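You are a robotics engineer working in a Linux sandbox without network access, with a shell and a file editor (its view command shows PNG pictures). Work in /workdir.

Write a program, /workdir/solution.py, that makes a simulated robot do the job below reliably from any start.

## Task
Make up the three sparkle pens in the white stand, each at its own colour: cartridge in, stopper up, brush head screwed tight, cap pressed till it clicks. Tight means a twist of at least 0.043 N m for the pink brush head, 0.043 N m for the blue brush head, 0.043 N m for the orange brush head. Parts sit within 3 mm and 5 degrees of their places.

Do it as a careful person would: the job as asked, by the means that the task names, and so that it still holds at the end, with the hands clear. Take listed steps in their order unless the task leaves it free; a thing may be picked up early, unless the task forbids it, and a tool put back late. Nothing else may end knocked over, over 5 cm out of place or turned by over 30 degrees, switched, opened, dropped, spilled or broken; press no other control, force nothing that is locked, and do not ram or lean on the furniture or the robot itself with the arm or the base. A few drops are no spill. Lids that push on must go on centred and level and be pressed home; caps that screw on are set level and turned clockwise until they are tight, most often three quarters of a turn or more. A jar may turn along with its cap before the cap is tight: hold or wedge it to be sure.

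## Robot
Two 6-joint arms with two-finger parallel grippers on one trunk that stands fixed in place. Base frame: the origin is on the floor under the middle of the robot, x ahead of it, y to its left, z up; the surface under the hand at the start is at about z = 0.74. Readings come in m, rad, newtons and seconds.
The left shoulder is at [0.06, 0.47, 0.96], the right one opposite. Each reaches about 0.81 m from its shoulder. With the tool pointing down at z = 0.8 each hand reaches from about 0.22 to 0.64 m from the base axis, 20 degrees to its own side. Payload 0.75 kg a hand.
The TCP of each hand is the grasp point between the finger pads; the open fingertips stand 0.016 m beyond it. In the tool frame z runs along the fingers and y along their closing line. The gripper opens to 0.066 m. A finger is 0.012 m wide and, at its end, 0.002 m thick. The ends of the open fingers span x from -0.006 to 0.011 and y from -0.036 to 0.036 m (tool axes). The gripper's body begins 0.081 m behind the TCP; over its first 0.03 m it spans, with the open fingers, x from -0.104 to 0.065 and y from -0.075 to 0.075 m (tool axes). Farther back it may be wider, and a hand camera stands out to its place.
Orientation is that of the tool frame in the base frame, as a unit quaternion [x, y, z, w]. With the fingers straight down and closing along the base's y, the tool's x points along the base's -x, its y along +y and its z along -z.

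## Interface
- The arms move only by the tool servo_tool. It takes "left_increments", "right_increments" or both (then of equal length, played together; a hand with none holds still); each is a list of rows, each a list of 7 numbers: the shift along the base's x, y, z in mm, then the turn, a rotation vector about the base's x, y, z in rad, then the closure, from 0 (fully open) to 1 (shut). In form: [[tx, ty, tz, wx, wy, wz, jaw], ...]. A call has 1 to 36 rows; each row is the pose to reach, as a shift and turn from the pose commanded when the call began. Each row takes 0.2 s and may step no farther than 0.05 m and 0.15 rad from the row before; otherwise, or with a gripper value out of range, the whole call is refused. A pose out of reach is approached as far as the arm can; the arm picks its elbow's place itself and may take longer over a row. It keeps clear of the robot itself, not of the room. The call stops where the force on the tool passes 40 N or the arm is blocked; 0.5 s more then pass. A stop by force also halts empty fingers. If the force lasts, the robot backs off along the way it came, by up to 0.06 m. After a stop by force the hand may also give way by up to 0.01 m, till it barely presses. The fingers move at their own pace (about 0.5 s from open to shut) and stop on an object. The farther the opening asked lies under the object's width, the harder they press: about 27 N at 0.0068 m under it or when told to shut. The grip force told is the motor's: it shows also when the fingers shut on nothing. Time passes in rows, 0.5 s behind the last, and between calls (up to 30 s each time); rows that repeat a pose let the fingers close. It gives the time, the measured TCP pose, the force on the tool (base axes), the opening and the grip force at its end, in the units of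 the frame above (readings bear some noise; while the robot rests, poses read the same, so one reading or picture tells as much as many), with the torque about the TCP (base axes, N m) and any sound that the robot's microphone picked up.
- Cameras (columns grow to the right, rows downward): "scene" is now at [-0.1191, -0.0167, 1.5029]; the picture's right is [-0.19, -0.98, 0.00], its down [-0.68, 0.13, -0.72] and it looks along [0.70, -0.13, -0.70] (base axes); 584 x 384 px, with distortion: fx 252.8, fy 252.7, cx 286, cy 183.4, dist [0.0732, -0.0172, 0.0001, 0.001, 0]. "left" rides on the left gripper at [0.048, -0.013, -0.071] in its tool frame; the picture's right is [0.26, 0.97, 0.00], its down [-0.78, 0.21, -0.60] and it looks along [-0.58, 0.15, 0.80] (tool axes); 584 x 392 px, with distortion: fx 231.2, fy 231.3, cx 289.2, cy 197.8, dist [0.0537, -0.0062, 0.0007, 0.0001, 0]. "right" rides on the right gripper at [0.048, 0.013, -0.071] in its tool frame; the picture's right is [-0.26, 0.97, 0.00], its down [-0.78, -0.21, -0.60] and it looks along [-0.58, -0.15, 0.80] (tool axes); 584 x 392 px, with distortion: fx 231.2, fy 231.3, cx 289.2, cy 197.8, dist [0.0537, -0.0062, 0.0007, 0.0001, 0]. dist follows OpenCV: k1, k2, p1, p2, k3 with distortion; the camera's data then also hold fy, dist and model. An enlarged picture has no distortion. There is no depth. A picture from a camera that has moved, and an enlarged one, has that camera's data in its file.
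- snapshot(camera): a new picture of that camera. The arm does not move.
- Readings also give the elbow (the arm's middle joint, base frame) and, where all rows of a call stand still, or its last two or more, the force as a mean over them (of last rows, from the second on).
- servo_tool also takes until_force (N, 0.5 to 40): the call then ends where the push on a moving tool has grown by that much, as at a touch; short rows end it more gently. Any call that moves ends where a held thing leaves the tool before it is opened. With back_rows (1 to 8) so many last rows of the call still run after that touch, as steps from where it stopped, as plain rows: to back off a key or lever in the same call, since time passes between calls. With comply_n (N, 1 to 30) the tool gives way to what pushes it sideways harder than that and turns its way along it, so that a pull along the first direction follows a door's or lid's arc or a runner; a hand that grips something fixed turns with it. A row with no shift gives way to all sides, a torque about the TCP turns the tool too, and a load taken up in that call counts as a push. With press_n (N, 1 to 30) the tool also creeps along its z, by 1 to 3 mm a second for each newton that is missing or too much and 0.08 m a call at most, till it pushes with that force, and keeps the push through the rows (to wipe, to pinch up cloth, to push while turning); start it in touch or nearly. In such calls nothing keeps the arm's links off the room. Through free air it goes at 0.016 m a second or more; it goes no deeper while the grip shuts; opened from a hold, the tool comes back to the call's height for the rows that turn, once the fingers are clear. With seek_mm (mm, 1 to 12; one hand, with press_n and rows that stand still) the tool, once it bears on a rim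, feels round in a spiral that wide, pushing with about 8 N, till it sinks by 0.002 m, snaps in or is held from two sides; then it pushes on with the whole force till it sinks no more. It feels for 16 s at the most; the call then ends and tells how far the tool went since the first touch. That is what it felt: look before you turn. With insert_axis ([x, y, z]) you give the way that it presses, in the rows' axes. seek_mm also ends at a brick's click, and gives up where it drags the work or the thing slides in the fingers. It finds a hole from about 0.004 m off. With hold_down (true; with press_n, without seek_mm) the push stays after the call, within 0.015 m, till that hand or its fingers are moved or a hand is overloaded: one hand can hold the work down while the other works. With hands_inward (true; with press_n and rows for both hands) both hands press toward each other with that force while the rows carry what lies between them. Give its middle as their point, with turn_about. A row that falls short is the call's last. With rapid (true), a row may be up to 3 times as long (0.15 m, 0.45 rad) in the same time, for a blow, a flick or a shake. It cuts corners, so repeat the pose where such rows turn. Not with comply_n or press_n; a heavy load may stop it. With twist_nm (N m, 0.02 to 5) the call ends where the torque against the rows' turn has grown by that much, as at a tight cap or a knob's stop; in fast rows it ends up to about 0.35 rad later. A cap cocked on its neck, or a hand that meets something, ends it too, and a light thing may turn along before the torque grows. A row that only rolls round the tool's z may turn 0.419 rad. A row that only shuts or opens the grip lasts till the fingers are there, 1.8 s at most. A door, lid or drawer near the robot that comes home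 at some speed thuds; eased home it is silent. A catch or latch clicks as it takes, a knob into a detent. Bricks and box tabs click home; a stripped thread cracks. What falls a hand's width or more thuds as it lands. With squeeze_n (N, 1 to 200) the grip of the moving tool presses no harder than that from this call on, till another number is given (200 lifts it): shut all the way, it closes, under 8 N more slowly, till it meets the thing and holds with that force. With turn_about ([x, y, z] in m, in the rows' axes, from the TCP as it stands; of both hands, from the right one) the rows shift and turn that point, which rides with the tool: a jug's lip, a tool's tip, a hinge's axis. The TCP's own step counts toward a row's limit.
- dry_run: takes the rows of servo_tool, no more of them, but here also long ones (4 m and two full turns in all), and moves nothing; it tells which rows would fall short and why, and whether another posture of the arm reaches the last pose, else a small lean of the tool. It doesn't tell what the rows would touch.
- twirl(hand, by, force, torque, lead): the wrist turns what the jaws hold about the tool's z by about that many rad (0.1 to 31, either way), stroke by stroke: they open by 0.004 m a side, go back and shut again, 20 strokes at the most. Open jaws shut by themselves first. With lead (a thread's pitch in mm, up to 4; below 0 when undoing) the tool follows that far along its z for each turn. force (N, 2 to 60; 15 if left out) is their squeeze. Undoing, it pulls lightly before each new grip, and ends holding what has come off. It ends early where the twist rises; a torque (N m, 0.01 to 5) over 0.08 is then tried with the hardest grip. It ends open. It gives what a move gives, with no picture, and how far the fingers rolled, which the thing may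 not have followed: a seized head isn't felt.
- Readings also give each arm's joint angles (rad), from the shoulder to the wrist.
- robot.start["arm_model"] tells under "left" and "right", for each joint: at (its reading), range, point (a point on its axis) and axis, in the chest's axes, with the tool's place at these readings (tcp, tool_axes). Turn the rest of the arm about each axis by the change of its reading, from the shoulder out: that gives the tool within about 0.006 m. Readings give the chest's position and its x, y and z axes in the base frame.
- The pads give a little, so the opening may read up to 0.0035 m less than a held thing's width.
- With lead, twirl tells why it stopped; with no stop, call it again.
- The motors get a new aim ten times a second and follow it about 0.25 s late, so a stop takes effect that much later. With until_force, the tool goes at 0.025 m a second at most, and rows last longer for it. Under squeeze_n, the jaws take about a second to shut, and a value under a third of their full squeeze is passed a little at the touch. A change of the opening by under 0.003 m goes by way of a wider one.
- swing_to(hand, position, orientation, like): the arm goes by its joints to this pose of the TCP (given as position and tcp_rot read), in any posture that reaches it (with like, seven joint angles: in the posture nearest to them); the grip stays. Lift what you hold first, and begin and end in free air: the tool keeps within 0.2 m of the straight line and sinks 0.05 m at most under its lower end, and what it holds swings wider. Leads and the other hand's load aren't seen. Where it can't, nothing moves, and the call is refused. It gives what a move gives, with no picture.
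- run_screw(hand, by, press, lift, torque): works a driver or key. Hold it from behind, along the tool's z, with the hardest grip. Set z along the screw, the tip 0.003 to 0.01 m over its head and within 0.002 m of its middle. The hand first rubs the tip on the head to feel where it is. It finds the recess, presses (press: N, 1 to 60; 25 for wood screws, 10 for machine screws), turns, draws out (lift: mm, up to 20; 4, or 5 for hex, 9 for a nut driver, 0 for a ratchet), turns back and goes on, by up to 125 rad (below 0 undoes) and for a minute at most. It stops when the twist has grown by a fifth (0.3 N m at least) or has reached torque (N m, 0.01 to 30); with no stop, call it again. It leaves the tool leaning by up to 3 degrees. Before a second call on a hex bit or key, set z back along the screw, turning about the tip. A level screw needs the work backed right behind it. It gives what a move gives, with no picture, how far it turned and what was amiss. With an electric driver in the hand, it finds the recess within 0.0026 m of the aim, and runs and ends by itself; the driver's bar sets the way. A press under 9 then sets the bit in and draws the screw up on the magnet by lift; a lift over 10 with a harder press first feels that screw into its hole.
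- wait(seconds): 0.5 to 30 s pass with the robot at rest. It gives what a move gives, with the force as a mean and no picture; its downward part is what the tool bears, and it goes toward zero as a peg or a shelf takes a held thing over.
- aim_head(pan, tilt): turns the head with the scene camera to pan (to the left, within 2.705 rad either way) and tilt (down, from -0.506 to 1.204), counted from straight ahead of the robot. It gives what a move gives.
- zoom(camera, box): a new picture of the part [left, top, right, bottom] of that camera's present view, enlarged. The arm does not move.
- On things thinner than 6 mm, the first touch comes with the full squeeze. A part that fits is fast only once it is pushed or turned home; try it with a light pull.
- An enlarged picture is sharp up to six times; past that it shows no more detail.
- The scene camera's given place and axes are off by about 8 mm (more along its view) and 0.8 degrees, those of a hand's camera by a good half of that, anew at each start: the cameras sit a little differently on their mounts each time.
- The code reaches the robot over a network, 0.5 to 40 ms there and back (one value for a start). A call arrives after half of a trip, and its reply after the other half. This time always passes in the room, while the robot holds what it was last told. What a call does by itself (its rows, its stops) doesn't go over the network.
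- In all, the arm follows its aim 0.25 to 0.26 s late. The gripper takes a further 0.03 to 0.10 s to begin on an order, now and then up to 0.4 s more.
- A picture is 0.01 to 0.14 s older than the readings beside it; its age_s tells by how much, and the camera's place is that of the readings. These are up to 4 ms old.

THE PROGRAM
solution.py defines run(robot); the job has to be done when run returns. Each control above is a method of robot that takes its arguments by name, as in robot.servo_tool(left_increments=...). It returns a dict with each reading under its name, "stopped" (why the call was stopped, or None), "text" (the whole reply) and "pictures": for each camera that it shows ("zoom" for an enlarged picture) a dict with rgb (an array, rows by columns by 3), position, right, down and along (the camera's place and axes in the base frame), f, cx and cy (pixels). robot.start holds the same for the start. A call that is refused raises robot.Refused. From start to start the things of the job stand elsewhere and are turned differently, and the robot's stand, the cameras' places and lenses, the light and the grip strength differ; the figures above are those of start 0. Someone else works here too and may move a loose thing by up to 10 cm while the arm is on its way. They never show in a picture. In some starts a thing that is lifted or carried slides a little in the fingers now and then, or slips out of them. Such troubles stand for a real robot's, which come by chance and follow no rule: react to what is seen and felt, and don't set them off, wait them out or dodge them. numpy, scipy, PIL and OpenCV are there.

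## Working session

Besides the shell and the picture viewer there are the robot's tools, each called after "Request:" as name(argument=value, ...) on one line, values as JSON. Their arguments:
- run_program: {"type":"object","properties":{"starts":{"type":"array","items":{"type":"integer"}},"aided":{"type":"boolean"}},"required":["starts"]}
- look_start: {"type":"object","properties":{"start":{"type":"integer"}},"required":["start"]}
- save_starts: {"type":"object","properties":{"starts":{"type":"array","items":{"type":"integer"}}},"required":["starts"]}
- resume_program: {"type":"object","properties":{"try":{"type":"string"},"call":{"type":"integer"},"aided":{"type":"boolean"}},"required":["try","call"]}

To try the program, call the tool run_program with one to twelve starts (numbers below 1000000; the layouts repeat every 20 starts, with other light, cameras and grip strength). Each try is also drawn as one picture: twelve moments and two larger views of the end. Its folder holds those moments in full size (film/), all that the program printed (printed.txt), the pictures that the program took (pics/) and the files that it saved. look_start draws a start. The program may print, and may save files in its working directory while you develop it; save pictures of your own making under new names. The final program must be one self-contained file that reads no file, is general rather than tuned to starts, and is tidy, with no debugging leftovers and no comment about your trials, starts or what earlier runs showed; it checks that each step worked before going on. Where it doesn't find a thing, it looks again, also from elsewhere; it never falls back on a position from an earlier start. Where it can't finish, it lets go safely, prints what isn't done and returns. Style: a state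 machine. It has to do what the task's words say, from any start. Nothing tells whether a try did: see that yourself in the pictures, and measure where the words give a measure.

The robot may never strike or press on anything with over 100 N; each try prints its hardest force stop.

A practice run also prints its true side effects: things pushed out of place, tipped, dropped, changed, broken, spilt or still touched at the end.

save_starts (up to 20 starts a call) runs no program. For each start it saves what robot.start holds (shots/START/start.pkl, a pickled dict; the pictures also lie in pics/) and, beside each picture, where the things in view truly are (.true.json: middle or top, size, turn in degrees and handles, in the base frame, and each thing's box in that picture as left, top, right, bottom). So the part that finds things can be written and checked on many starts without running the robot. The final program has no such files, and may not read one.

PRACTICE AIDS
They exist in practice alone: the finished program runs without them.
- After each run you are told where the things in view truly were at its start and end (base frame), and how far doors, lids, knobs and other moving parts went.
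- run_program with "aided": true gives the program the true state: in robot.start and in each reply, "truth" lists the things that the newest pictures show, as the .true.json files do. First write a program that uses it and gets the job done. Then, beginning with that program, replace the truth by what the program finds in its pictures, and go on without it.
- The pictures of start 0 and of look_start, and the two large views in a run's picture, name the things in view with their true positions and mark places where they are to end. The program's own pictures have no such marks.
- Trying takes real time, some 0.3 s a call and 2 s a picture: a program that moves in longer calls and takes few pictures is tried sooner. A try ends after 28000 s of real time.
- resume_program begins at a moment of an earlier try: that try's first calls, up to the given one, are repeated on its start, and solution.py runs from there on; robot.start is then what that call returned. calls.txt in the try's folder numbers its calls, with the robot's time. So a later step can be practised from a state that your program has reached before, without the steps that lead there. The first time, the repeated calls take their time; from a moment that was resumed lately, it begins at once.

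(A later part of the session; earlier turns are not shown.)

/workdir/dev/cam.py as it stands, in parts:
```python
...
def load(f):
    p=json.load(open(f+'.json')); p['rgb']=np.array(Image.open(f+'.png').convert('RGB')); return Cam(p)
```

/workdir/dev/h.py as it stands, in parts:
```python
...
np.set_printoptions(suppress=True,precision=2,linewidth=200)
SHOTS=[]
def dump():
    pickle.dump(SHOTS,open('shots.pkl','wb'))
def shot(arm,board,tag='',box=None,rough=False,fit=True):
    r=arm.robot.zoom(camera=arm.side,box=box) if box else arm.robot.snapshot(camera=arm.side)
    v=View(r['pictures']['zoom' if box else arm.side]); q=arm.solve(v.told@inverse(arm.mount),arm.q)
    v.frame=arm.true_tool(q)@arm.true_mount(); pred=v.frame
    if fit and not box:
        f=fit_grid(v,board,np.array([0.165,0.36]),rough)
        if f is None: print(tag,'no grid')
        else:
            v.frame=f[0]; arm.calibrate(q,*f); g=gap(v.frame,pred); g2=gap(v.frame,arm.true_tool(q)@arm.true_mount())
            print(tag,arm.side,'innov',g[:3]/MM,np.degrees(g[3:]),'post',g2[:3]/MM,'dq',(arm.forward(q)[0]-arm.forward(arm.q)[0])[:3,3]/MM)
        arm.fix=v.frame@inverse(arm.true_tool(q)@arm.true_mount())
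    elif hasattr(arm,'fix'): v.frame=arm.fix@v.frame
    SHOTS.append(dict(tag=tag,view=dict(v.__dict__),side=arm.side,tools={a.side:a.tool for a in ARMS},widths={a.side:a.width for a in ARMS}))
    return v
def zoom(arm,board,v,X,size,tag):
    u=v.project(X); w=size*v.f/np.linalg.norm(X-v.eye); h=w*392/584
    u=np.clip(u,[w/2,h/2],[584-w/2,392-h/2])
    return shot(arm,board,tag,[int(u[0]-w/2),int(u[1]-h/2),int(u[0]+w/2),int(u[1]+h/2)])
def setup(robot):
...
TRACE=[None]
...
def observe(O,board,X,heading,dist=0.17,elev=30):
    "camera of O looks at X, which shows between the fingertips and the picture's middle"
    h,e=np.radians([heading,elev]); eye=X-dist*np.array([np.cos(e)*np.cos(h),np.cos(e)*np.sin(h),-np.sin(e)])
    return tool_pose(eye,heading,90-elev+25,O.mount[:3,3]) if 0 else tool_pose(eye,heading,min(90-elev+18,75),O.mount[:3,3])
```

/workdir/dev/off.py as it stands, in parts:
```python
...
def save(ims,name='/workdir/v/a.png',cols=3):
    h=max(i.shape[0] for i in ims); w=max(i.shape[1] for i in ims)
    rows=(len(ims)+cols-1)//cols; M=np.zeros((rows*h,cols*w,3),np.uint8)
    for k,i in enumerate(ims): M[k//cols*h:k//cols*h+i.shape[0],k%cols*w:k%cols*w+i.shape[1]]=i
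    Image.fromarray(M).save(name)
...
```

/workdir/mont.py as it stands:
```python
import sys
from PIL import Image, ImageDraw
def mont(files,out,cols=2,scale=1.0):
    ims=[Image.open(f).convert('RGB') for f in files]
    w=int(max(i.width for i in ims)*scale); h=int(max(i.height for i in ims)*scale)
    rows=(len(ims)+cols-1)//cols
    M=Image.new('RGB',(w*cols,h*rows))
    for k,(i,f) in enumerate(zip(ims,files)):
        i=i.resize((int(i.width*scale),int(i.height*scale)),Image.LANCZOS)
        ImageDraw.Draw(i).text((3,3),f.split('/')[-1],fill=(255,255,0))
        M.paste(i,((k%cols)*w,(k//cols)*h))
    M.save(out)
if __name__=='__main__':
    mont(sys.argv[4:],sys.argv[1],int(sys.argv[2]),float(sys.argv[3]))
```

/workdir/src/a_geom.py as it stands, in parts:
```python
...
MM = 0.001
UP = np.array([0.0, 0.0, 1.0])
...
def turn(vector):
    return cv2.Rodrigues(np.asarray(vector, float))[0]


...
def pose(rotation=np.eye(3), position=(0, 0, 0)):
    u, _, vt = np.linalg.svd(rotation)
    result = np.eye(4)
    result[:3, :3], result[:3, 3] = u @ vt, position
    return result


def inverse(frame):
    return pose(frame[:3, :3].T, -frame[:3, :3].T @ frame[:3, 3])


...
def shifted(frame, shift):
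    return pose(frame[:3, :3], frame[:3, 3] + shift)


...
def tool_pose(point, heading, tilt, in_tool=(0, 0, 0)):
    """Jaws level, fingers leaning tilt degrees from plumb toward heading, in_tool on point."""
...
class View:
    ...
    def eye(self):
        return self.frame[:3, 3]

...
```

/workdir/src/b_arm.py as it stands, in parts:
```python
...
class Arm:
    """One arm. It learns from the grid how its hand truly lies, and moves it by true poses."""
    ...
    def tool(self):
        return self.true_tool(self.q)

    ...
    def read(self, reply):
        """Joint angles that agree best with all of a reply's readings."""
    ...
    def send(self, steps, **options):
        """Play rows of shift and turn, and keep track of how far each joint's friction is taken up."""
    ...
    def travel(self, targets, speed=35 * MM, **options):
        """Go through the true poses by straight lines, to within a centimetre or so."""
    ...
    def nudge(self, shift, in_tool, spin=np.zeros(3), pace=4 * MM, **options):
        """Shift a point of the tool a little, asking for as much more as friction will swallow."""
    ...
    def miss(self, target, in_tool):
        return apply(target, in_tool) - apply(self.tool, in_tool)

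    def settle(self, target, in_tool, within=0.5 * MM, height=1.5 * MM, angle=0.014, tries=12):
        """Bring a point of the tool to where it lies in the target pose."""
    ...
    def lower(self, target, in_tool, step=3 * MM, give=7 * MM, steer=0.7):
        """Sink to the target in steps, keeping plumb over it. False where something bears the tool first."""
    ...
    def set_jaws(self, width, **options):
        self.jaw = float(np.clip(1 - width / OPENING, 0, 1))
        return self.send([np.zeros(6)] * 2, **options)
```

View /workdir/v/a.png

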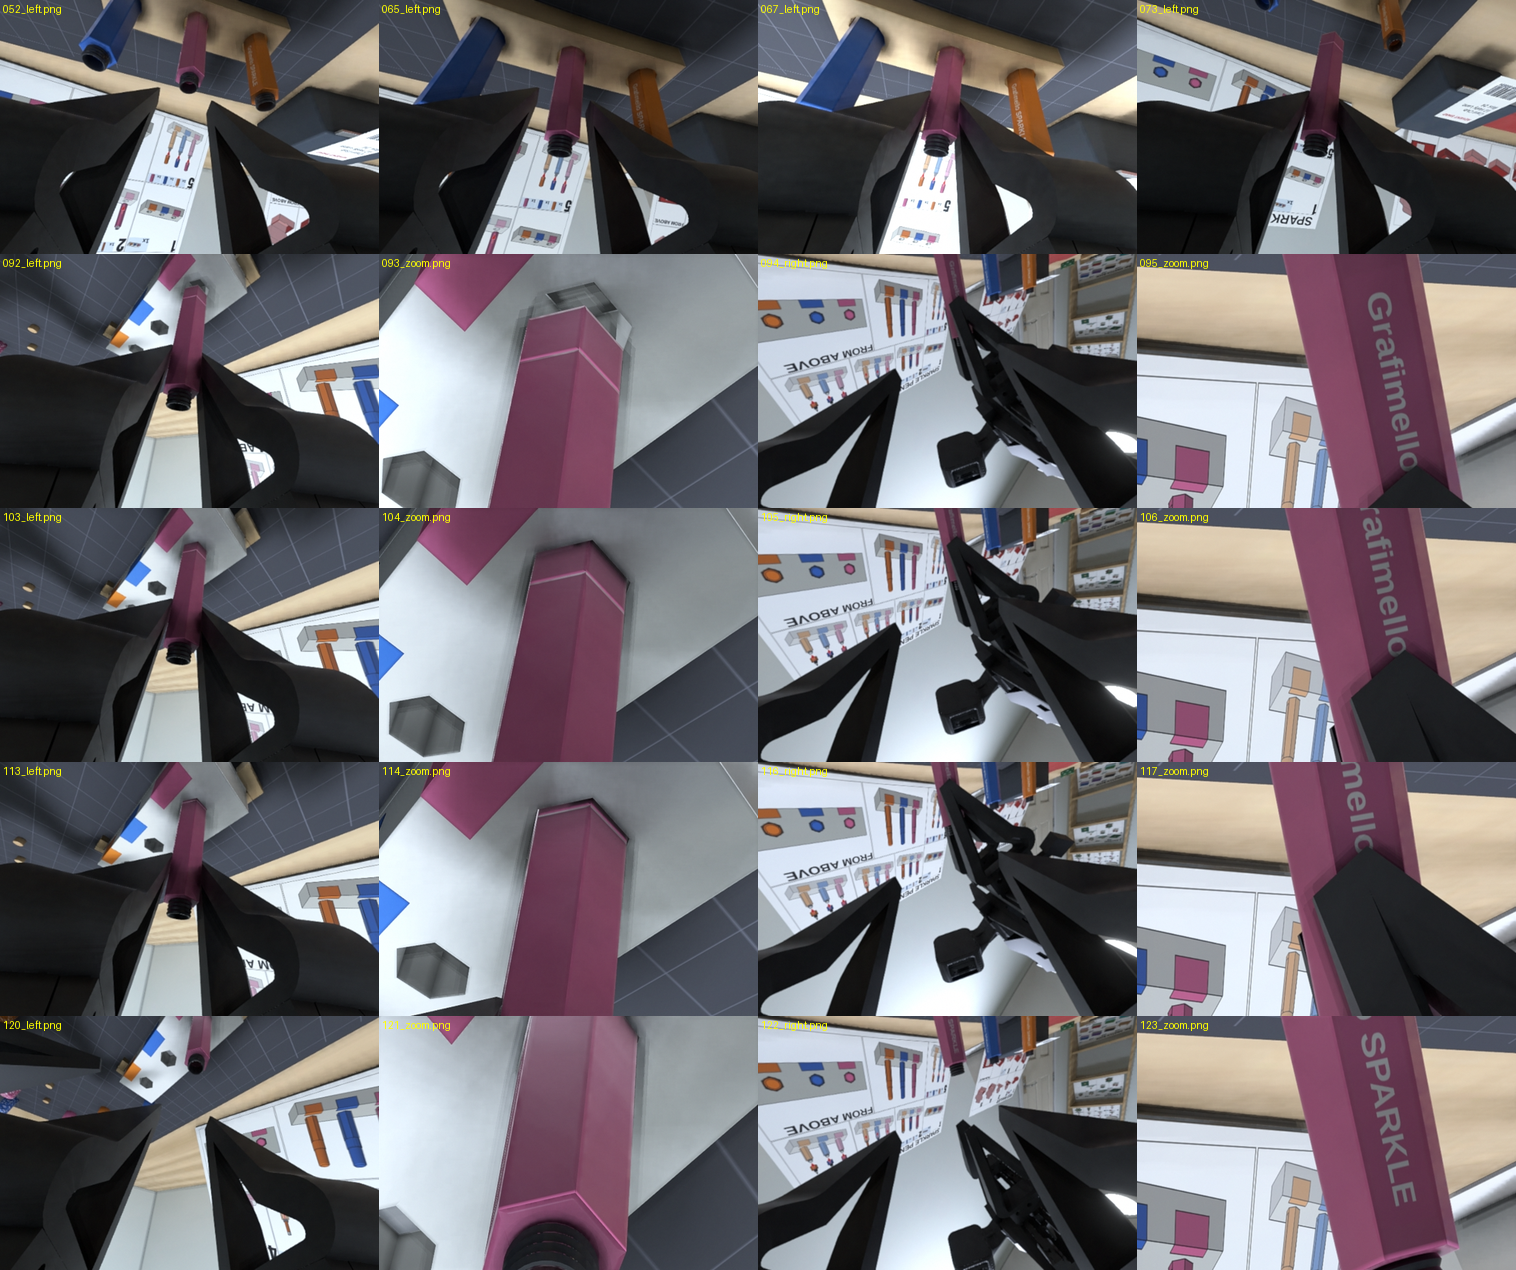

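```bash
cd /workdir; sed -n 60,66p runs/015_start0/calls.txt; tail -2 runs/015_start0/calls.txt; python3 - <<'E'
s=open('dev/h.py').read()
i=s.index("    return tool_pose(eye,heading,90-elev+25")
s=s[:i]+"    return tool_pose(eye,heading,72-elev,O.mount[:3,3])\n"
s=s.replace("print(tag,arm.side,'innov'","VERB and print(tag,arm.side,'innov'").replace("SHOTS=[]","SHOTS=[]; VERB=False")
s+='''
def checkpoint(name,**state):
    rb=[a.robot for a in ARMS]
    for a in ARMS: a.robot=None
    pickle.dump(dict(state,arms=[a.__dict__ for a in ARMS]),open(name+'.pkl','wb'))
    for a,r in zip(ARMS,rb): a.robot=r
    print('CHECK',name,max(a.reply['clock'] for a in ARMS))
def restore(robot,path):
    global ARMS
    st=pickle.load(open(path,'rb')); ARMS=[]
    for d in st['arms']:
        a=Arm.__new__(Arm); a.__dict__.update(d); a.robot=robot; ARMS.append(a)
    return st,ARMS[0],ARMS[1]
G=np.array([4.5,0,5])*MM
def pick(A,base,zg,h,th,w,G=G,sq=200,up=0.11,hz=0.045):
    g=tool_pose(base+UP*zg,h,th,G); A.set_jaws(w,squeeze_n=sq); A.travel([shifted(g,UP*0.12),shifted(g,UP*(hz+0.015))])
    A.settle(shifted(g,UP*hz),G,within=1*MM,height=3*MM); A.lower(g,G,step=12*MM); A.settle(g,G)
    A.set_jaws(0); held=inverse(A.tool)@pose(np.eye(3),base); foot=held[:3,3]; print('picked',A.width,A.reply[A.side+'_finger_force'],A.miss(g,G)/MM)
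    for k in range(3): A.nudge(np.r_[A.miss(g,foot)[:2],10*MM],foot)
    A.travel([shifted(g,UP*up)]); return held
def hover(A,held,S,yaw,z=3*MM):
    want=pose(turn([0,0,np.radians(yaw)]),S)@inverse(held); foot=held[:3,3]
    A.travel([shifted(A.tool,UP*max(0,want[2,3]+0.05-A.tool[2,3])),shifted(want,UP*0.05),shifted(want,UP*0.03)])
    A.settle(shifted(want,UP*0.012),foot,within=1*MM,height=3*MM); A.lower(shifted(want,UP*(z+1*MM)),foot); print('hover',A.settle(shifted(want,UP*z),foot,within=0.4*MM),A.miss(want,foot)/MM)
    return want,foot
def look(board,tag,X,size=0.075,arms=None):
    for a in arms or ARMS:
        v=shot(a,board,tag); zoom(a,board,v,X,size,tag+'z')
def park(A): A.travel([shifted(A.tool,UP*max(0,0.97-A.tool[2,3])),tool_pose(np.array([0.30,0.35 if A.side=='left' else -0.35,1.0]),0,10)])
'''
open('dev/h.py','w').write(s)
E
cat > dev/e11.py <<'E'
def run(robot):
    T,board,L,R=setup(robot); c=board[:3,3]; base=lambda n:T[n]*[1,1,0]+UP*0.752
    S=T['pen stand']*[1,1,0]+[0,-0.05,0.782]; N=S+UP*0.066
    R.travel([observe(R,board,S+UP*0.04,45)])
    held=pick(L,base('orange pen barrel'),0.066,-20,25,0.032)
    want,foot=hover(L,held,S,-40); look(board,'bhover',S+UP*0.012)
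    print('lower',L.lower(shifted(want,-UP*0.022),foot,step=2*MM,steer=0.4,give=4*MM),L.miss(want,foot)/MM)
    L.set_jaws(0.03); L.travel([shifted(L.tool,UP*0.08)]); look(board,'bfree',N-UP*0.01)
    held=pick(L,base('orange ink cartridge'),0.079,-30,25,0.024,G=np.array([5,0,9])*MM,sq=12)
    want,foot=hover(L,held,N,-20); look(board,'chover',N+UP*0.005); TRACE[0]=want,foot
    print('lower',L.lower(shifted(want,-UP*0.008),foot,step=2*MM,steer=0.4,give=4*MM)); look(board,'cin',N+UP*0.005)
    print('lower',L.lower(shifted(want,-UP*0.066),foot,step=10*MM,steer=0.4,give=12*MM)); TRACE[0]=None;  look(board,'cdown',N+UP*0.005)
    L.set_jaws(0.024); L.travel([shifted(L.tool,UP*0.05)]); look(board,'cfree',N)
    L.travel([shifted(L.tool,UP*0.05),observe(L,board,N,-45)])
    R.travel([shifted(R.tool,UP*0.05)])
    held=pick(R,base('orange brush head'),0.014,40,28,0.034,G=np.array([5,0,9])*MM,up=0.15)
    want,foot=hover(R,held,N,10); look(board,'hhover',N+UP*0.012); checkpoint('head',held=held,want=want,N=N,T=T,board=board); TRACE[0]=want,foot
    print('lower',R.lower(shifted(want,-UP*0.010),foot,step=1.5*MM,steer=0.4,give=6*MM)); look(board,'hon',N+UP*0.012)
    R.set_jaws(0.034); TRACE[0]=None; look(board,'hfree',N+UP*0.012)
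    dump()
E
cat src/a_geom.py src/b_arm.py dev/h.py dev/e11.py > solution.py
```

```text
60 76.8 s servo_tool
61 76.9 s snapshot
62 80.3 s servo_tool
63 81.9 s servo_tool
64 82.6 s servo_tool
65 83.4 s servo_tool
66 84.2 s servo_tool
105 105.7 s snapshot
106 105.8 s zoom
```

Request:
run_program(starts=[0], aided=true)

```text
start 0: the program ran to its end; ended at 210 s after 224 calls; force stops 0; side effects: none; picture: runs/016_start0/film.png
truly, at the start (base frame, m): pink pen barrel middle [0.52, 0.28, 0.797], turned -90.0 degrees; pink ink cartridge middle [0.39, 0.225, 0.793], turned -90.0 degrees; blue pen barrel middle [0.52, 0.225, 0.797], turned -76.0 degrees; blue ink cartridge middle [0.39, 0.335, 0.793], turned -90.0 degrees; orange pen barrel middle [0.52, 0.335, 0.797], turned -110.0 degrees; orange ink cartridge middle [0.39, 0.28, 0.793], turned -90.0 degrees; pink brush head middle [0.431, -0.209, 0.776], turned -116.0 degrees; pink brush cap middle [0.352, -0.178, 0.77], turned -11.0 degrees; blue brush head middle [0.524, -0.039, 0.776], turned 66.0 degrees; blue brush cap middle [0.342, -0.25, 0.77], turned -121.0 degrees; orange brush head middle [0.476, -0.133, 0.776], turned 12.0 degrees; orange brush cap middle [0.345, -0.04, 0.77], turned 142.0 degrees; pen stand middle [0.49, 0.07, 0.767], turned -90.0 degrees; black project board middle [0.45, 0.07, 0.756], turned -90.0 degrees
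truly, at the end (base frame, m): pink pen barrel middle [0.52, 0.28, 0.797], turned -90.0 degrees; pink ink cartridge middle [0.39, 0.225, 0.793], turned -90.0 degrees; blue pen barrel middle [0.52, 0.225, 0.797], turned -76.0 degrees; blue ink cartridge middle [0.39, 0.335, 0.793], turned -90.0 degrees; orange pen barrel middle [0.491, 0.02, 0.803], turned -150.0 degrees; pink brush head middle [0.431, -0.209, 0.776], turned -115.0 degrees; pink brush cap middle [0.352, -0.178, 0.77], turned -11.0 degrees; blue brush head middle [0.524, -0.039, 0.776], turned 66.0 degrees; blue brush cap middle [0.342, -0.25, 0.77], turned -121.0 degrees; orange brush head middle [0.491, 0.02, 0.869], turned 19.0 degrees; orange brush cap middle [0.345, -0.04, 0.77], turned 142.0 degrees; pen stand middle [0.49, 0.069, 0.767], turned -90.0 degrees; black project board middle [0.45, 0.07, 0.756], turned -90.0 degrees; sparkle pen leaflet middle [0.775, 0.155, 0.873], turned -100.0 degrees
truly, parts that move: red mailer right inner wall turns from 90 (shut) to 0 (open) degrees: 0 at the start, 0 to 0 on the way, 0 at the end; red mailer right wall top turns from 90 (shut) to 0 (open) degrees: 0 at the start, 0 to 0 on the way, 0 at the end; red mailer right front ear turns from 90 (shut) to 0 (open) degrees: -0 at the start, -0 to -0 on the way, -0 at the end
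[-0.31  0.13 -0.22  1.86  1.92 -1.95] [ 7.58  4.3   2.38 -2.32  3.45  1.98] [-0.46 -0.06 -0.01]
[-0.3  -0.04 -0.07  0.64 -0.44  5.78] [-2.86 -1.41  0.38  2.6   0.14  2.47] [ 0.23 -0.6   0.04]
picked 0.0161 26.9 [ 0.11  0.03 -0.04]
hover False [ 1.16 -1.54 -0.24]
lower False [-1.01 -0.46 21.22]
picked 0.0072 14.5 [-0.81 -0.58  0.35]
hover True [-0.28 -0.04 -3.49]
    1 ask [-3.  -0.6 -1.2] at [0.5 0.5 1.1] rot [ 0.2  0.5 -0.1] F [4.0, -4.6, 1.4] w 0.0071 
    1 ask [-0.2 -0.1 -2.4] at [ 0.3  0.6 -1.2] rot [ 0.2  0.5 -0.1] F [4.1, -2.8, 1.4] w 0.0071 
    1 ask [-0.2 -0.2 -2.6] at [ 0.1  0.9 -3.4] rot [ 0.3  0.5 -0. ] F [3.2, -3.8, 1.4] w 0.0071 
    1 ask [-0.2 -0.2 -3.1] at [ 0.2  1.2 -6.8] rot [0.2 0.5 0. ] F [3.3, -4.1, 0.8] w 0.0071 
    1 ask [-0.2 -0.3 -2.2] at [ 0.6  0.5 -7.7] rot [0.1 0.4 0. ] F [3.6, -1.6, 1.2] w 0.0071 
lower True
    3 ask [ -0.4  -0.1 -10.8] at [  0.9   0.9 -16.4] rot [0.  0.2 0.1] F [1.4, -1.5, 1.2] w 0.0071 
    3 ask [ -0.4  -0.3 -10. ] at [  1.    0.4 -22. ] rot [-0.2  0.   0.2] F [0.7, 0.3, 2.9] w 0.0071 
    3 ask [ -0.4  -0.2 -10. ] at [  0.3  -0.7 -32.3] rot [-0.2  0.   0.2] F [-0.1, -0.6, 2.1] w 0.0071 
    3 ask [ -0.1   0.3 -10. ] at [  0.3  -0.5 -42.7] rot [-0.1 -0.   0.3] F [0.0, -0.2, 1.7] w 0.0071 
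    3 ask [ -0.1   0.2 -10. ] at [ -0.6   0.7 -52.6] rot [-0.1 -0.   0.4] F [0.4, -0.9, 2.9] w 0.0071 
    3 ask [  0.2  -0.3 -10. ] at [  0.7  -0.1 -61.8] rot [-0.2 -0.1  0.4] F [0.5, -0.3, 2.3] w 0.0071 
    2 ask [-0.7 -0.4 -4.3] at [  0.1   0.4 -67. ] rot [-0.1 -0.1  0.5] F [0.1, -0.3, 2.1] w 0.0071 
lower True
picked 0.0172 26.6 [-0.01 -0.14  0.36]
hover False [ 0.4  -0.55 -2.55]
CHECK head 202.1
    1 ask [-0.8 -1.3  0.1] at [-0.5  0.8  1.4] rot [-0.2  0.2  0. ] F [4.3, 5.3, 0.9] w 0.0171 
    1 ask [ 0.1 -0.3 -2.1] at [-0.3  0.7  0.5] rot [-0.1  0.1  0. ] F [3.9, 4.3, 1.1] w 0.0171 
    1 ask [ 0.  -0.3 -1.9] at [ 0.2  1.3 -1.1] rot [ 0.2 -0.1  0.1] F [5.7, 6.9, 2.3] w 0.0171 
    1 ask [-0.1 -0.4 -1. ] at [ 0.4  1.3 -1. ] rot [ 0.2 -0.1  0. ] F [1.6, 2.5, 1.6] w 0.0171 
    1 ask [-0.1 -0.4 -1. ] at [ 0.5  1.4 -1. ] rot [ 0.2 -0.2  0. ] F [3.0, 3.6, 3.3] w 0.0171 
    1 ask [-0.1 -0.4 -0.8] at [ 1.2  1.8 -0.9] rot [ 0.4 -0.3  0.1] F [5.8, 7.5, 4.5] w 0.0171 
    1 ask [-0.3 -0.5  0.3] at [ 1.1  1.7 -0.9] rot [ 0.4 -0.3  0.1] F [5.2, 7.4, 3.5] w 0.0171 
lower False
    2 ask [0. 0. 0.] at [-1.9 -1.  -7.3] rot [-0.1  0.3  0.3] F [5.6, 6.2, 0.6] w 0.0343
```

```bash
cd /workdir; R=$(ls -d runs/* | tail -1); head -12 $R/printed.txt | cut -c1-170; python3 mont.py v/a.png 4 0.65 $(ls $R/pics/*zoom.png | tail -20)
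```

```text
[-0.31  0.13 -0.22  1.86  1.92 -1.95] [ 7.58  4.3   2.38 -2.32  3.45  1.98] [-0.46 -0.06 -0.01]
[-0.3  -0.04 -0.07  0.64 -0.44  5.78] [-2.86 -1.41  0.38  2.6   0.14  2.47] [ 0.23 -0.6   0.04]
picked 0.0161 26.9 [ 0.11  0.03 -0.04]
hover False [ 1.16 -1.54 -0.24]
lower False [-1.01 -0.46 21.22]
picked 0.0072 14.5 [-0.81 -0.58  0.35]
hover True [-0.28 -0.04 -3.49]
    1 ask [-3.  -0.6 -1.2] at [0.5 0.5 1.1] rot [ 0.2  0.5 -0.1] F [4.0, -4.6, 1.4] w 0.0071 
    1 ask [-0.2 -0.1 -2.4] at [ 0.3  0.6 -1.2] rot [ 0.2  0.5 -0.1] F [4.1, -2.8, 1.4] w 0.0071 
    1 ask [-0.2 -0.2 -2.6] at [ 0.1  0.9 -3.4] rot [ 0.3  0.5 -0. ] F [3.2, -3.8, 1.4] w 0.0071 
    1 ask [-0.2 -0.2 -3.1] at [ 0.2  1.2 -6.8] rot [0.2 0.5 0. ] F [3.3, -4.1, 0.8] w 0.0071 
    1 ask [-0.2 -0.3 -2.2] at [ 0.6  0.5 -7.7] rot [0.1 0.4 0. ] F [3.6, -1.6, 1.2] w 0.0071 
```

View /workdir/v/a.png

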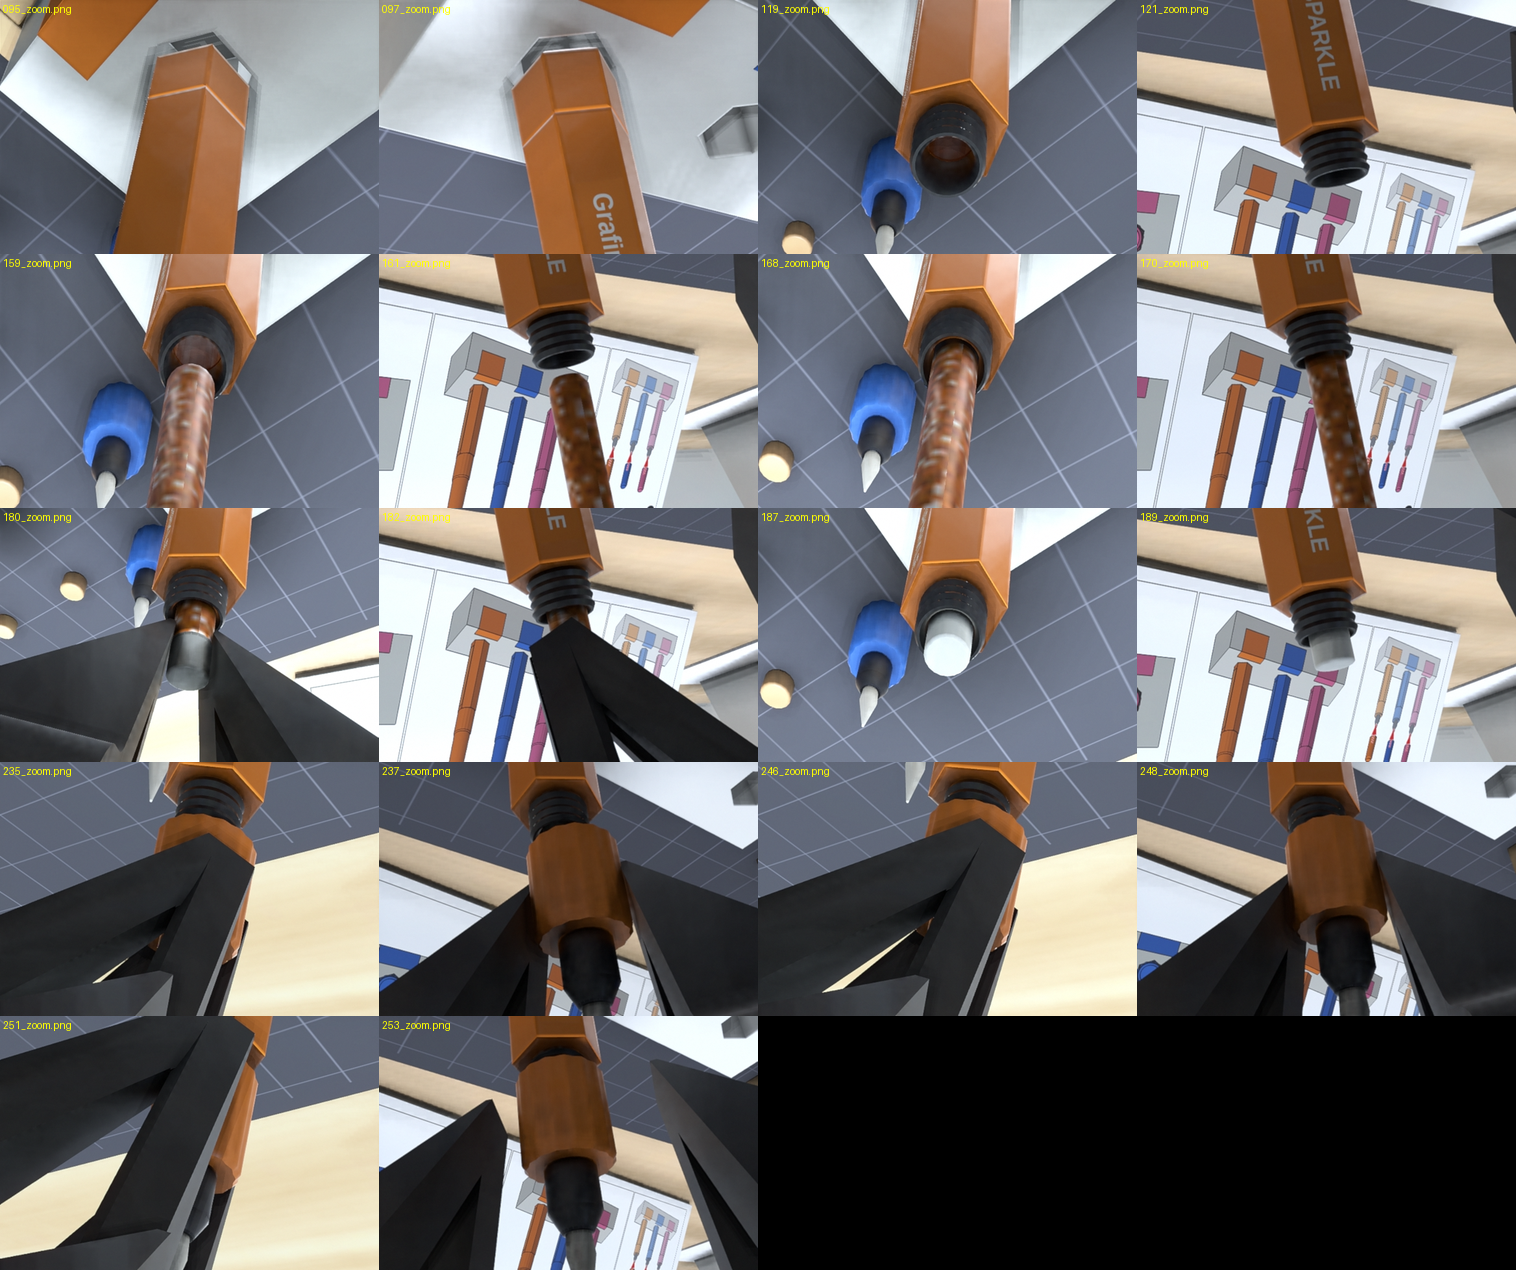

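```bash
cd /workdir; cat >> dev/h.py <<'E'
def sounds(r): return [l for l in r['text'].split('\n') if not l.startswith(('left','right','chest','head pan','clock'))]
def tr(robot,name):
    r=robot.snapshot(camera='scene'); t=[t for t in r['truth'] if t['name']==name]
    return (t[0]['centre'],t[0]['yaw'],t[0]['tilt']) if t else None
E
cat > dev/e12.py <<'E'
def run(robot):
    st,L,R=restore(robot,'/workdir/runs/016_start0/head.pkl'); N,board=st['N'],st['board']
    R.send([np.zeros(6)]); L.send([np.zeros(6)]); Gh=np.array([5,0,9])*MM; th=35
    robot.aim_head(pan=0.0,tilt=0.8)
    R.travel([shifted(R.tool,UP*0.03)]); X=N+UP*0.011
    arc=lambda a,b:[tool_pose(X,h,th,Gh) for h in np.linspace(a,b,int(abs(a-b)/6)+2)[1:]]
    R.travel([shifted(tool_pose(X,95,th,Gh),UP*0.04)])
    for k in range(9):
        g=tool_pose(X,95,th,Gh)
        if k: R.travel(arc(5,95))
        else: R.lower(g,Gh,step=10*MM)
        R.settle(g,Gh,within=0.8*MM,tries=5); R.set_jaws(0,squeeze_n=6); out=[]
        for h in (95,65,35):
            R.travel(arc(h,h-30),twist_nm=0.3); r=R.reply
            out.append(f"{(-R.miss(g,Gh)/MM).round(1)} Tz {r['right_torque'][2]} {r['stopped'] or ''} {sounds(r) or ''}")
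        print(k,R.width,r['right_finger_force'],*out); R.set_jaws(0.032); print('     ',tr(robot,'orange brush head'))
        look(board,'turn',N,0.06,[R])
    dump()
E
cat src/a_geom.py src/b_arm.py dev/h.py dev/e12.py > solution.py
```

```text
(no output)
```

Request:
resume_program(try="016_start0", call=224, aided=true)

```text
start 0: the program ran to its end; ended at 368 s after 119 calls; force stops 0; side effects: none; picture: runs/017_start0/film.png
truly, at the start (base frame, m): pink pen barrel middle [0.52, 0.28, 0.797], turned -90.0 degrees; pink ink cartridge middle [0.39, 0.225, 0.793], turned -90.0 degrees; blue pen barrel middle [0.52, 0.225, 0.797], turned -76.0 degrees; blue ink cartridge middle [0.39, 0.335, 0.793], turned -90.0 degrees; orange pen barrel middle [0.52, 0.335, 0.797], turned -110.0 degrees; orange ink cartridge middle [0.39, 0.28, 0.793], turned -90.0 degrees; pink brush head middle [0.431, -0.209, 0.776], turned -116.0 degrees; pink brush cap middle [0.352, -0.178, 0.77], turned -11.0 degrees; blue brush head middle [0.524, -0.039, 0.776], turned 66.0 degrees; blue brush cap middle [0.342, -0.25, 0.77], turned -121.0 degrees; orange brush head middle [0.476, -0.133, 0.776], turned 12.0 degrees; orange brush cap middle [0.345, -0.04, 0.77], turned 142.0 degrees; pen stand middle [0.49, 0.07, 0.767], turned -90.0 degrees; black project board middle [0.45, 0.07, 0.756], turned -90.0 degrees
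truly, at the end (base frame, m): pink pen barrel middle [0.52, 0.28, 0.797], turned -90.0 degrees; pink ink cartridge middle [0.39, 0.225, 0.793], turned -90.0 degrees; blue pen barrel middle [0.52, 0.225, 0.797], turned -76.0 degrees; blue ink cartridge middle [0.39, 0.335, 0.793], turned -90.0 degrees; orange pen barrel middle [0.525, 0.026, 0.79], turned -180.0 degrees; orange ink cartridge middle [0.515, 0.024, 0.79], turned -78.0 degrees; pink brush head middle [0.431, -0.209, 0.776], turned -115.0 degrees; pink brush cap middle [0.352, -0.178, 0.77], turned -11.0 degrees; blue brush head middle [0.524, -0.039, 0.776], turned 66.0 degrees; blue brush cap middle [0.342, -0.25, 0.77], turned -121.0 degrees; orange brush head middle [0.46, 0.011, 0.792], turned -65.0 degrees; orange brush cap middle [0.345, -0.04, 0.77], turned 142.0 degrees; pen stand middle [0.49, 0.07, 0.767], turned -90.0 degrees; black project board middle [0.45, 0.07, 0.756], turned -90.0 degrees; sparkle pen leaflet middle [0.775, 0.155, 0.873], turned -100.0 degrees; address label middle [0.576, 0.51, 0.815], turned -90.0 degrees
truly, parts that move: red mailer right inner wall turns from 90 (shut) to 0 (open) degrees: 0 at the start, 0 to 0 on the way, 0 at the end; red mailer right wall top turns from 90 (shut) to 0 (open) degrees: 0 at the start, 0 to 0 on the way, 0 at the end; red mailer right front ear turns from 90 (shut) to 0 (open) degrees: -0 at the start, -0 to -0 on the way, -0 at the end
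0 0.0167 6.6 [-16.7   4.9 -30.2] Tz 0.08   [ 2.  -5.2  1.6] Tz 0.08   [ 4.8 -4.9 -2.1] Tz -0.03 stopped in row 5 (right hand): the torque grew by the amount asked; the commanded pose is now the measured one ['stopped in row 5 (right hand): the torque grew by the amount asked; the commanded pose is now the measured one']
      ([0.46, 0.011, 0.792], -65.0, 89)
1 0.0 1.1 [-0.4  1.3 -0.3] Tz 0.04   [-1.2 -3.3  2.9] Tz 0.07   [ 0.7  0.8 -0.2] Tz 0.35  
      ([0.46, 0.011, 0.792], -65.0, 89)
2 0.0 5.5 [-0.6  1.1 -0.9] Tz 0.05   [-0.  -2.2  2.4] Tz 0.08   [ 0.4  0.1 -0.4] Tz 0.33  
      ([0.46, 0.011, 0.792], -65.0, 89)
3 0.0002 6.5 [-2.3 -0.4  0. ] Tz 0.08   [ 0.  -2.5  1.3] Tz 0.04   [-0.3  0.7  1. ] Tz 0.33  
      ([0.46, 0.011, 0.792], -65.0, 89)
4 0.0 5.3 [ 0.9 -1.6 -0.8] Tz 0.05   [-0.6 -1.3  3. ] Tz 0.02   [-1.  -0.4 -1.3] Tz 0.29  
      ([0.46, 0.011, 0.792], -65.0, 89)
5 0.0001 0.1 [1.6 1.2 0.4] Tz 0.05   [-0.7 -2.2  3.5] Tz 0.04   [ 0.9 -0.1 -2. ] Tz 0.31  
      ([0.46, 0.011, 0.792], -65.0, 89)
6 0.0001 5.9 [-0.3 -0.   2. ] Tz 0.08   [ 1.4 -2.8  2.1] Tz 0.07   [-2.5  0.9 -0.4] Tz 0.3  
      ([0.46, 0.011, 0.792], -65.0, 89)
7 0.0002 5.7 [ 0.4  0.9 -0.4] Tz 0.02   [ 1.1 -2.9  2.8] Tz 0.06   [-1.5 -0.1 -0.8] Tz 0.29  
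      ([0.46, 0.011, 0.792], -65.0, 89)
8 0.0001 0.0 [ 0.1  0.5 -1.1] Tz 0.05   [ 1.9 -4.8  3.1] Tz 0.05   [-0.8  1.4 -1.3] Tz 0.27  
      ([0.46, 0.011, 0.792], -65.0, 89)
```

```bash
cd /workdir; R=$(ls -d runs/* | tail -1); python3 mont.py v/a.png 5 0.5 $(ls $R/pics/*zoom.png | tail -10)
```

```text
(no output)
```

View /workdir/v/a.png

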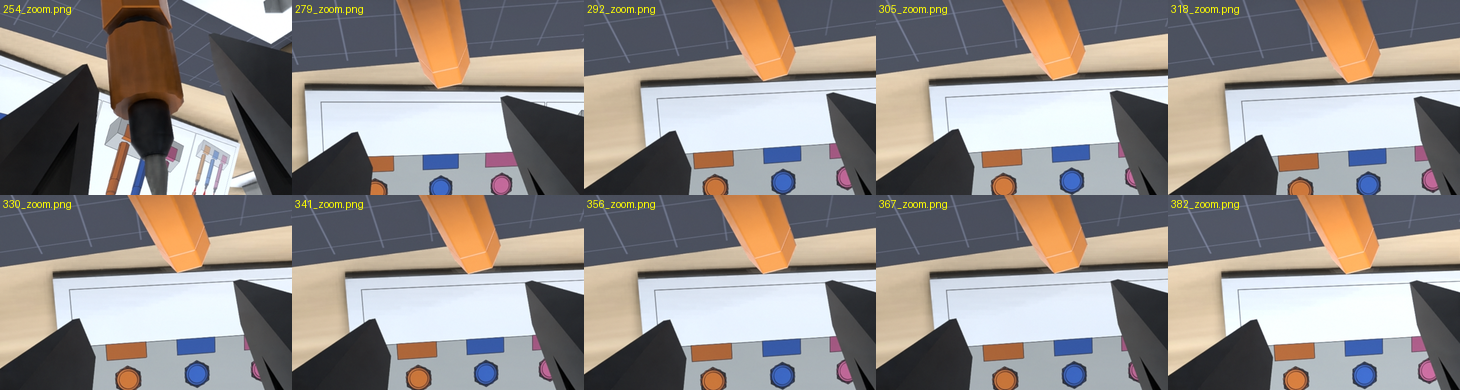

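```bash
cd /workdir; R=runs/017_start0; sed -n 222,252p $R/calls.txt | tr '\n' ';'; ls $R/film; python3 - <<'E'
from PIL import Image
import glob
im=Image.open('/workdir/runs/017_start0/film.png'); print(im.size); im.resize((im.width*2//3,im.height*2//3)).save('/workdir/v/a.png')
E
```

```text
222 209.9 s zoom;223 209.9 s snapshot;224 210.1 s zoom;225 211.3 s servo_tool;226 212.1 s servo_tool;227 213.2 s aim_head;228 214.2 s servo_tool;229 216.5 s servo_tool;230 217.9 s servo_tool;231 219.0 s servo_tool;232 220.2 s servo_tool;233 221.3 s servo_tool;234 222.7 s servo_tool;235 224.0 s servo_tool;236 225.4 s servo_tool;237 226.5 s servo_tool;238 227.5 s servo_tool;239 228.4 s servo_tool;240 230.4 s servo_tool;241 232.5 s servo_tool;242 234.5 s servo_tool;243 235.7 s servo_tool;244 235.7 s snapshot;245 235.7 s snapshot;246 235.9 s zoom;247 239.9 s servo_tool;248 240.9 s servo_tool;249 241.6 s servo_tool;250 242.6 s servo_tool;251 245.1 s servo_tool;252 247.1 s servo_tool;00_0s.png
01_25s.png
02_53s.png
03_86s.png
04_108s.png
05_136s.png
06_170s.png
07_211s.png
08_249s.png
09_300s.png
10_334s.png
11_368s.png
(1280, 1000)
```

View /workdir/v/a.png

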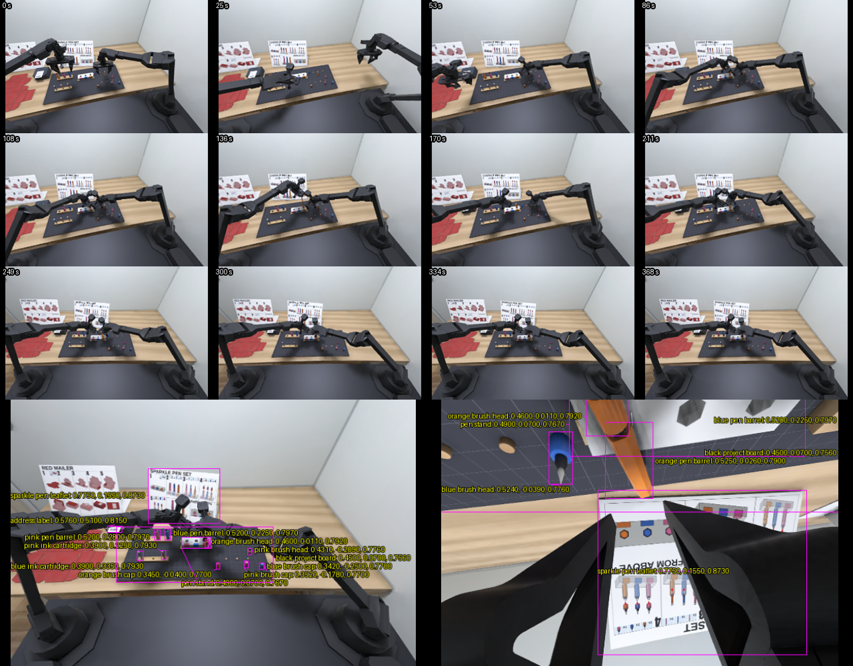

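```bash
cd /workdir; cat > dev/e12.py <<'E'
def run(robot):
    st,L,R=restore(robot,'/workdir/runs/016_start0/head.pkl'); N,board=st['N'],st['board']
    R.send([np.zeros(6)]); L.send([np.zeros(6)]); Gh=np.array([5,0,9])*MM; th=35
    R.travel([shifted(R.tool,UP*0.03)]); X=N+UP*0.011
    g=tool_pose(X,95,th,Gh); TRACE[0]=g,Gh
    R.travel([shifted(g,UP*0.04)]); print(R.q,sounds(R.reply))
    R.lower(g,Gh,step=10*MM); print(R.q,sounds(R.reply))
    R.settle(g,Gh,within=0.8*MM,tries=5); print(R.q,sounds(R.reply)); shot(L,board,'')
E
cat src/a_geom.py src/b_arm.py dev/h.py dev/e12.py > solution.py
```

```text
(no output)
```

Request:
resume_program(try="016_start0", call=224, aided=true)

```text
start 0: the program ran to its end; ended at 227 s after 14 calls; force stops 0; side effects: pens barrel orange is still touched; pens head orange is still touched; picture: runs/018_start0/film.png
truly, at the start (base frame, m): pink pen barrel middle [0.52, 0.28, 0.797], turned -90.0 degrees; pink ink cartridge middle [0.39, 0.225, 0.793], turned -90.0 degrees; blue pen barrel middle [0.52, 0.225, 0.797], turned -76.0 degrees; blue ink cartridge middle [0.39, 0.335, 0.793], turned -90.0 degrees; orange pen barrel middle [0.52, 0.335, 0.797], turned -110.0 degrees; orange ink cartridge middle [0.39, 0.28, 0.793], turned -90.0 degrees; pink brush head middle [0.431, -0.209, 0.776], turned -116.0 degrees; pink brush cap middle [0.352, -0.178, 0.77], turned -11.0 degrees; blue brush head middle [0.524, -0.039, 0.776], turned 66.0 degrees; blue brush cap middle [0.342, -0.25, 0.77], turned -121.0 degrees; orange brush head middle [0.476, -0.133, 0.776], turned 12.0 degrees; orange brush cap middle [0.345, -0.04, 0.77], turned 142.0 degrees; pen stand middle [0.49, 0.07, 0.767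], turned -90.0 degrees; black project board middle [0.45, 0.07, 0.756], turned -90.0 degrees
truly, at the end (base frame, m): pink pen barrel middle [0.52, 0.28, 0.797], turned -90.0 degrees; pink ink cartridge middle [0.39, 0.225, 0.793], turned -90.0 degrees; blue pen barrel middle [0.52, 0.225, 0.797], turned -76.0 degrees; blue ink cartridge middle [0.39, 0.335, 0.793], turned -90.0 degrees; orange pen barrel middle [0.495, 0.034, 0.827], turned -112.0 degrees; pink brush head middle [0.431, -0.209, 0.776], turned -116.0 degrees; pink brush cap middle [0.352, -0.178, 0.77], turned -11.0 degrees; blue brush head middle [0.524, -0.039, 0.776], turned 66.0 degrees; blue brush cap middle [0.342, -0.25, 0.77], turned -121.0 degrees; orange brush head middle [0.499, 0.013, 0.889], turned 63.0 degrees; orange brush cap middle [0.345, -0.04, 0.77], turned 142.0 degrees; pen stand middle [0.49, 0.07, 0.767], turned -90.0 degrees; black project board middle [0.45, 0.07, 0.756], turned -90.0 degrees; sparkle pen leaflet middle [0.775, 0.155, 0.873], turned -100.0 degrees
    9 ask [2.2 0.1 4.8] at [ 1.1  3.7 47.3] rot [ 1.6  2.4 -0.1] F [-10.0, -8.6, -0.6] w 0.0172 
[ 0.7   1.02  0.53  0.55  1.28 -1.13] []
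    3 ask [-0.5 -2.5 -1.1] at [ 0.7  3.3 41.5] rot [1.5 2.5 0.2] F [7.1, 6.9, 1.1] w 0.0172 
    3 ask [ -0.5  -2.3 -10. ] at [-0.3  0.4 23.6] rot [1.1 3.  0.2] F [12.5, 9.9, -0.4] w 0.0172 
    3 ask [  0.1  -0.4 -11.8] at [ 0.2 -0.2 18.9] rot [1.6 2.8 0.1] F [10.5, 9.8, 2.6] w 0.0172 
    3 ask [-4.5  4.  -9.5] at [ 1.7  0.7 18.6] rot [ 2.4  2.2 -0.4] F [8.1, 6.3, 5.7] w 0.0172 
[ 0.69  0.99  0.67  0.59  1.17 -1.21] []
    4 ask [ -1.4  -0.7 -15.6] at [ 0.6  3.5 18.6] rot [ 1.6 -0.4 -0.3] F [4.4, 3.9, 10.6] w 0.0172 
    5 ask [ -0.8  -2.9 -15.7] at [ 1.3  4.  18.1] rot [ 1.1 -1.1 -0. ] F [-4.8, -4.7, 15.5] w 0.0173 
    4 ask [  1.7  -7.7 -18.7] at [ 6.7 -2.2 10.1] rot [ 0.8 -1.2  0.1] F [2.7, 0.2, 19.2] w 0.0175 
    3 ask [-8.8  6.7  2.9] at [ 7.3 -4.6  9. ] rot [ 0.4 -0.9 -1.1] F [5.3, 1.0, 18.4] w 0.0171 
    3 ask [-6.5  4.4 -7.3] at [ 7.  -1.5  8.8] rot [ 1.  -1.3 -1.7] F [5.4, 0.3, 21.9] w 0.0171 
[ 0.7   0.97  0.75  0.54  1.08 -1.22] []
```

```bash
cd /workdir; cat > dev/e12.py <<'E'
def run(robot):
    st,L,R=restore(robot,'/workdir/runs/016_start0/head.pkl'); N,board=st['N'],st['board']; R.set_jaws(0.034)
    L.send([np.zeros(6)]); Gh=np.array([5,0,9])*MM; th=35
    robot.aim_head(pan=0.0,tilt=0.8)
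    R.travel([shifted(R.tool,UP*0.03)]); X=N+UP*0.011
    arc=lambda a,b:[tool_pose(X,h,th,Gh) for h in np.linspace(a,b,int(abs(a-b)/6)+2)[1:]]
    R.travel([shifted(tool_pose(X,90,th,Gh),UP*0.04)])
    for k in range(12):
        g=tool_pose(X,90,th,Gh)
        if k: R.travel(arc(10,90))
        else: R.lower(g,Gh,step=10*MM)
        R.settle(g,Gh,within=0.8*MM,tries=5); R.set_jaws(0,squeeze_n=6); out=[]
        for h in (90,70,50,30):
            R.travel(arc(h,h-20)); r=R.reply
            out.append(f"{(-R.miss(g,Gh)/MM).round(1)} {r['right_torque'][2]} {sounds(r) or ''}")
        w=R.width; R.set_jaws(0.032); print(k,w,*out,tr(robot,'orange brush head'))
        look(board,'turn',N,0.06,[R])
    dump()
E
cat src/a_geom.py src/b_arm.py dev/h.py dev/e12.py > solution.py
```

```text
(no output)
```

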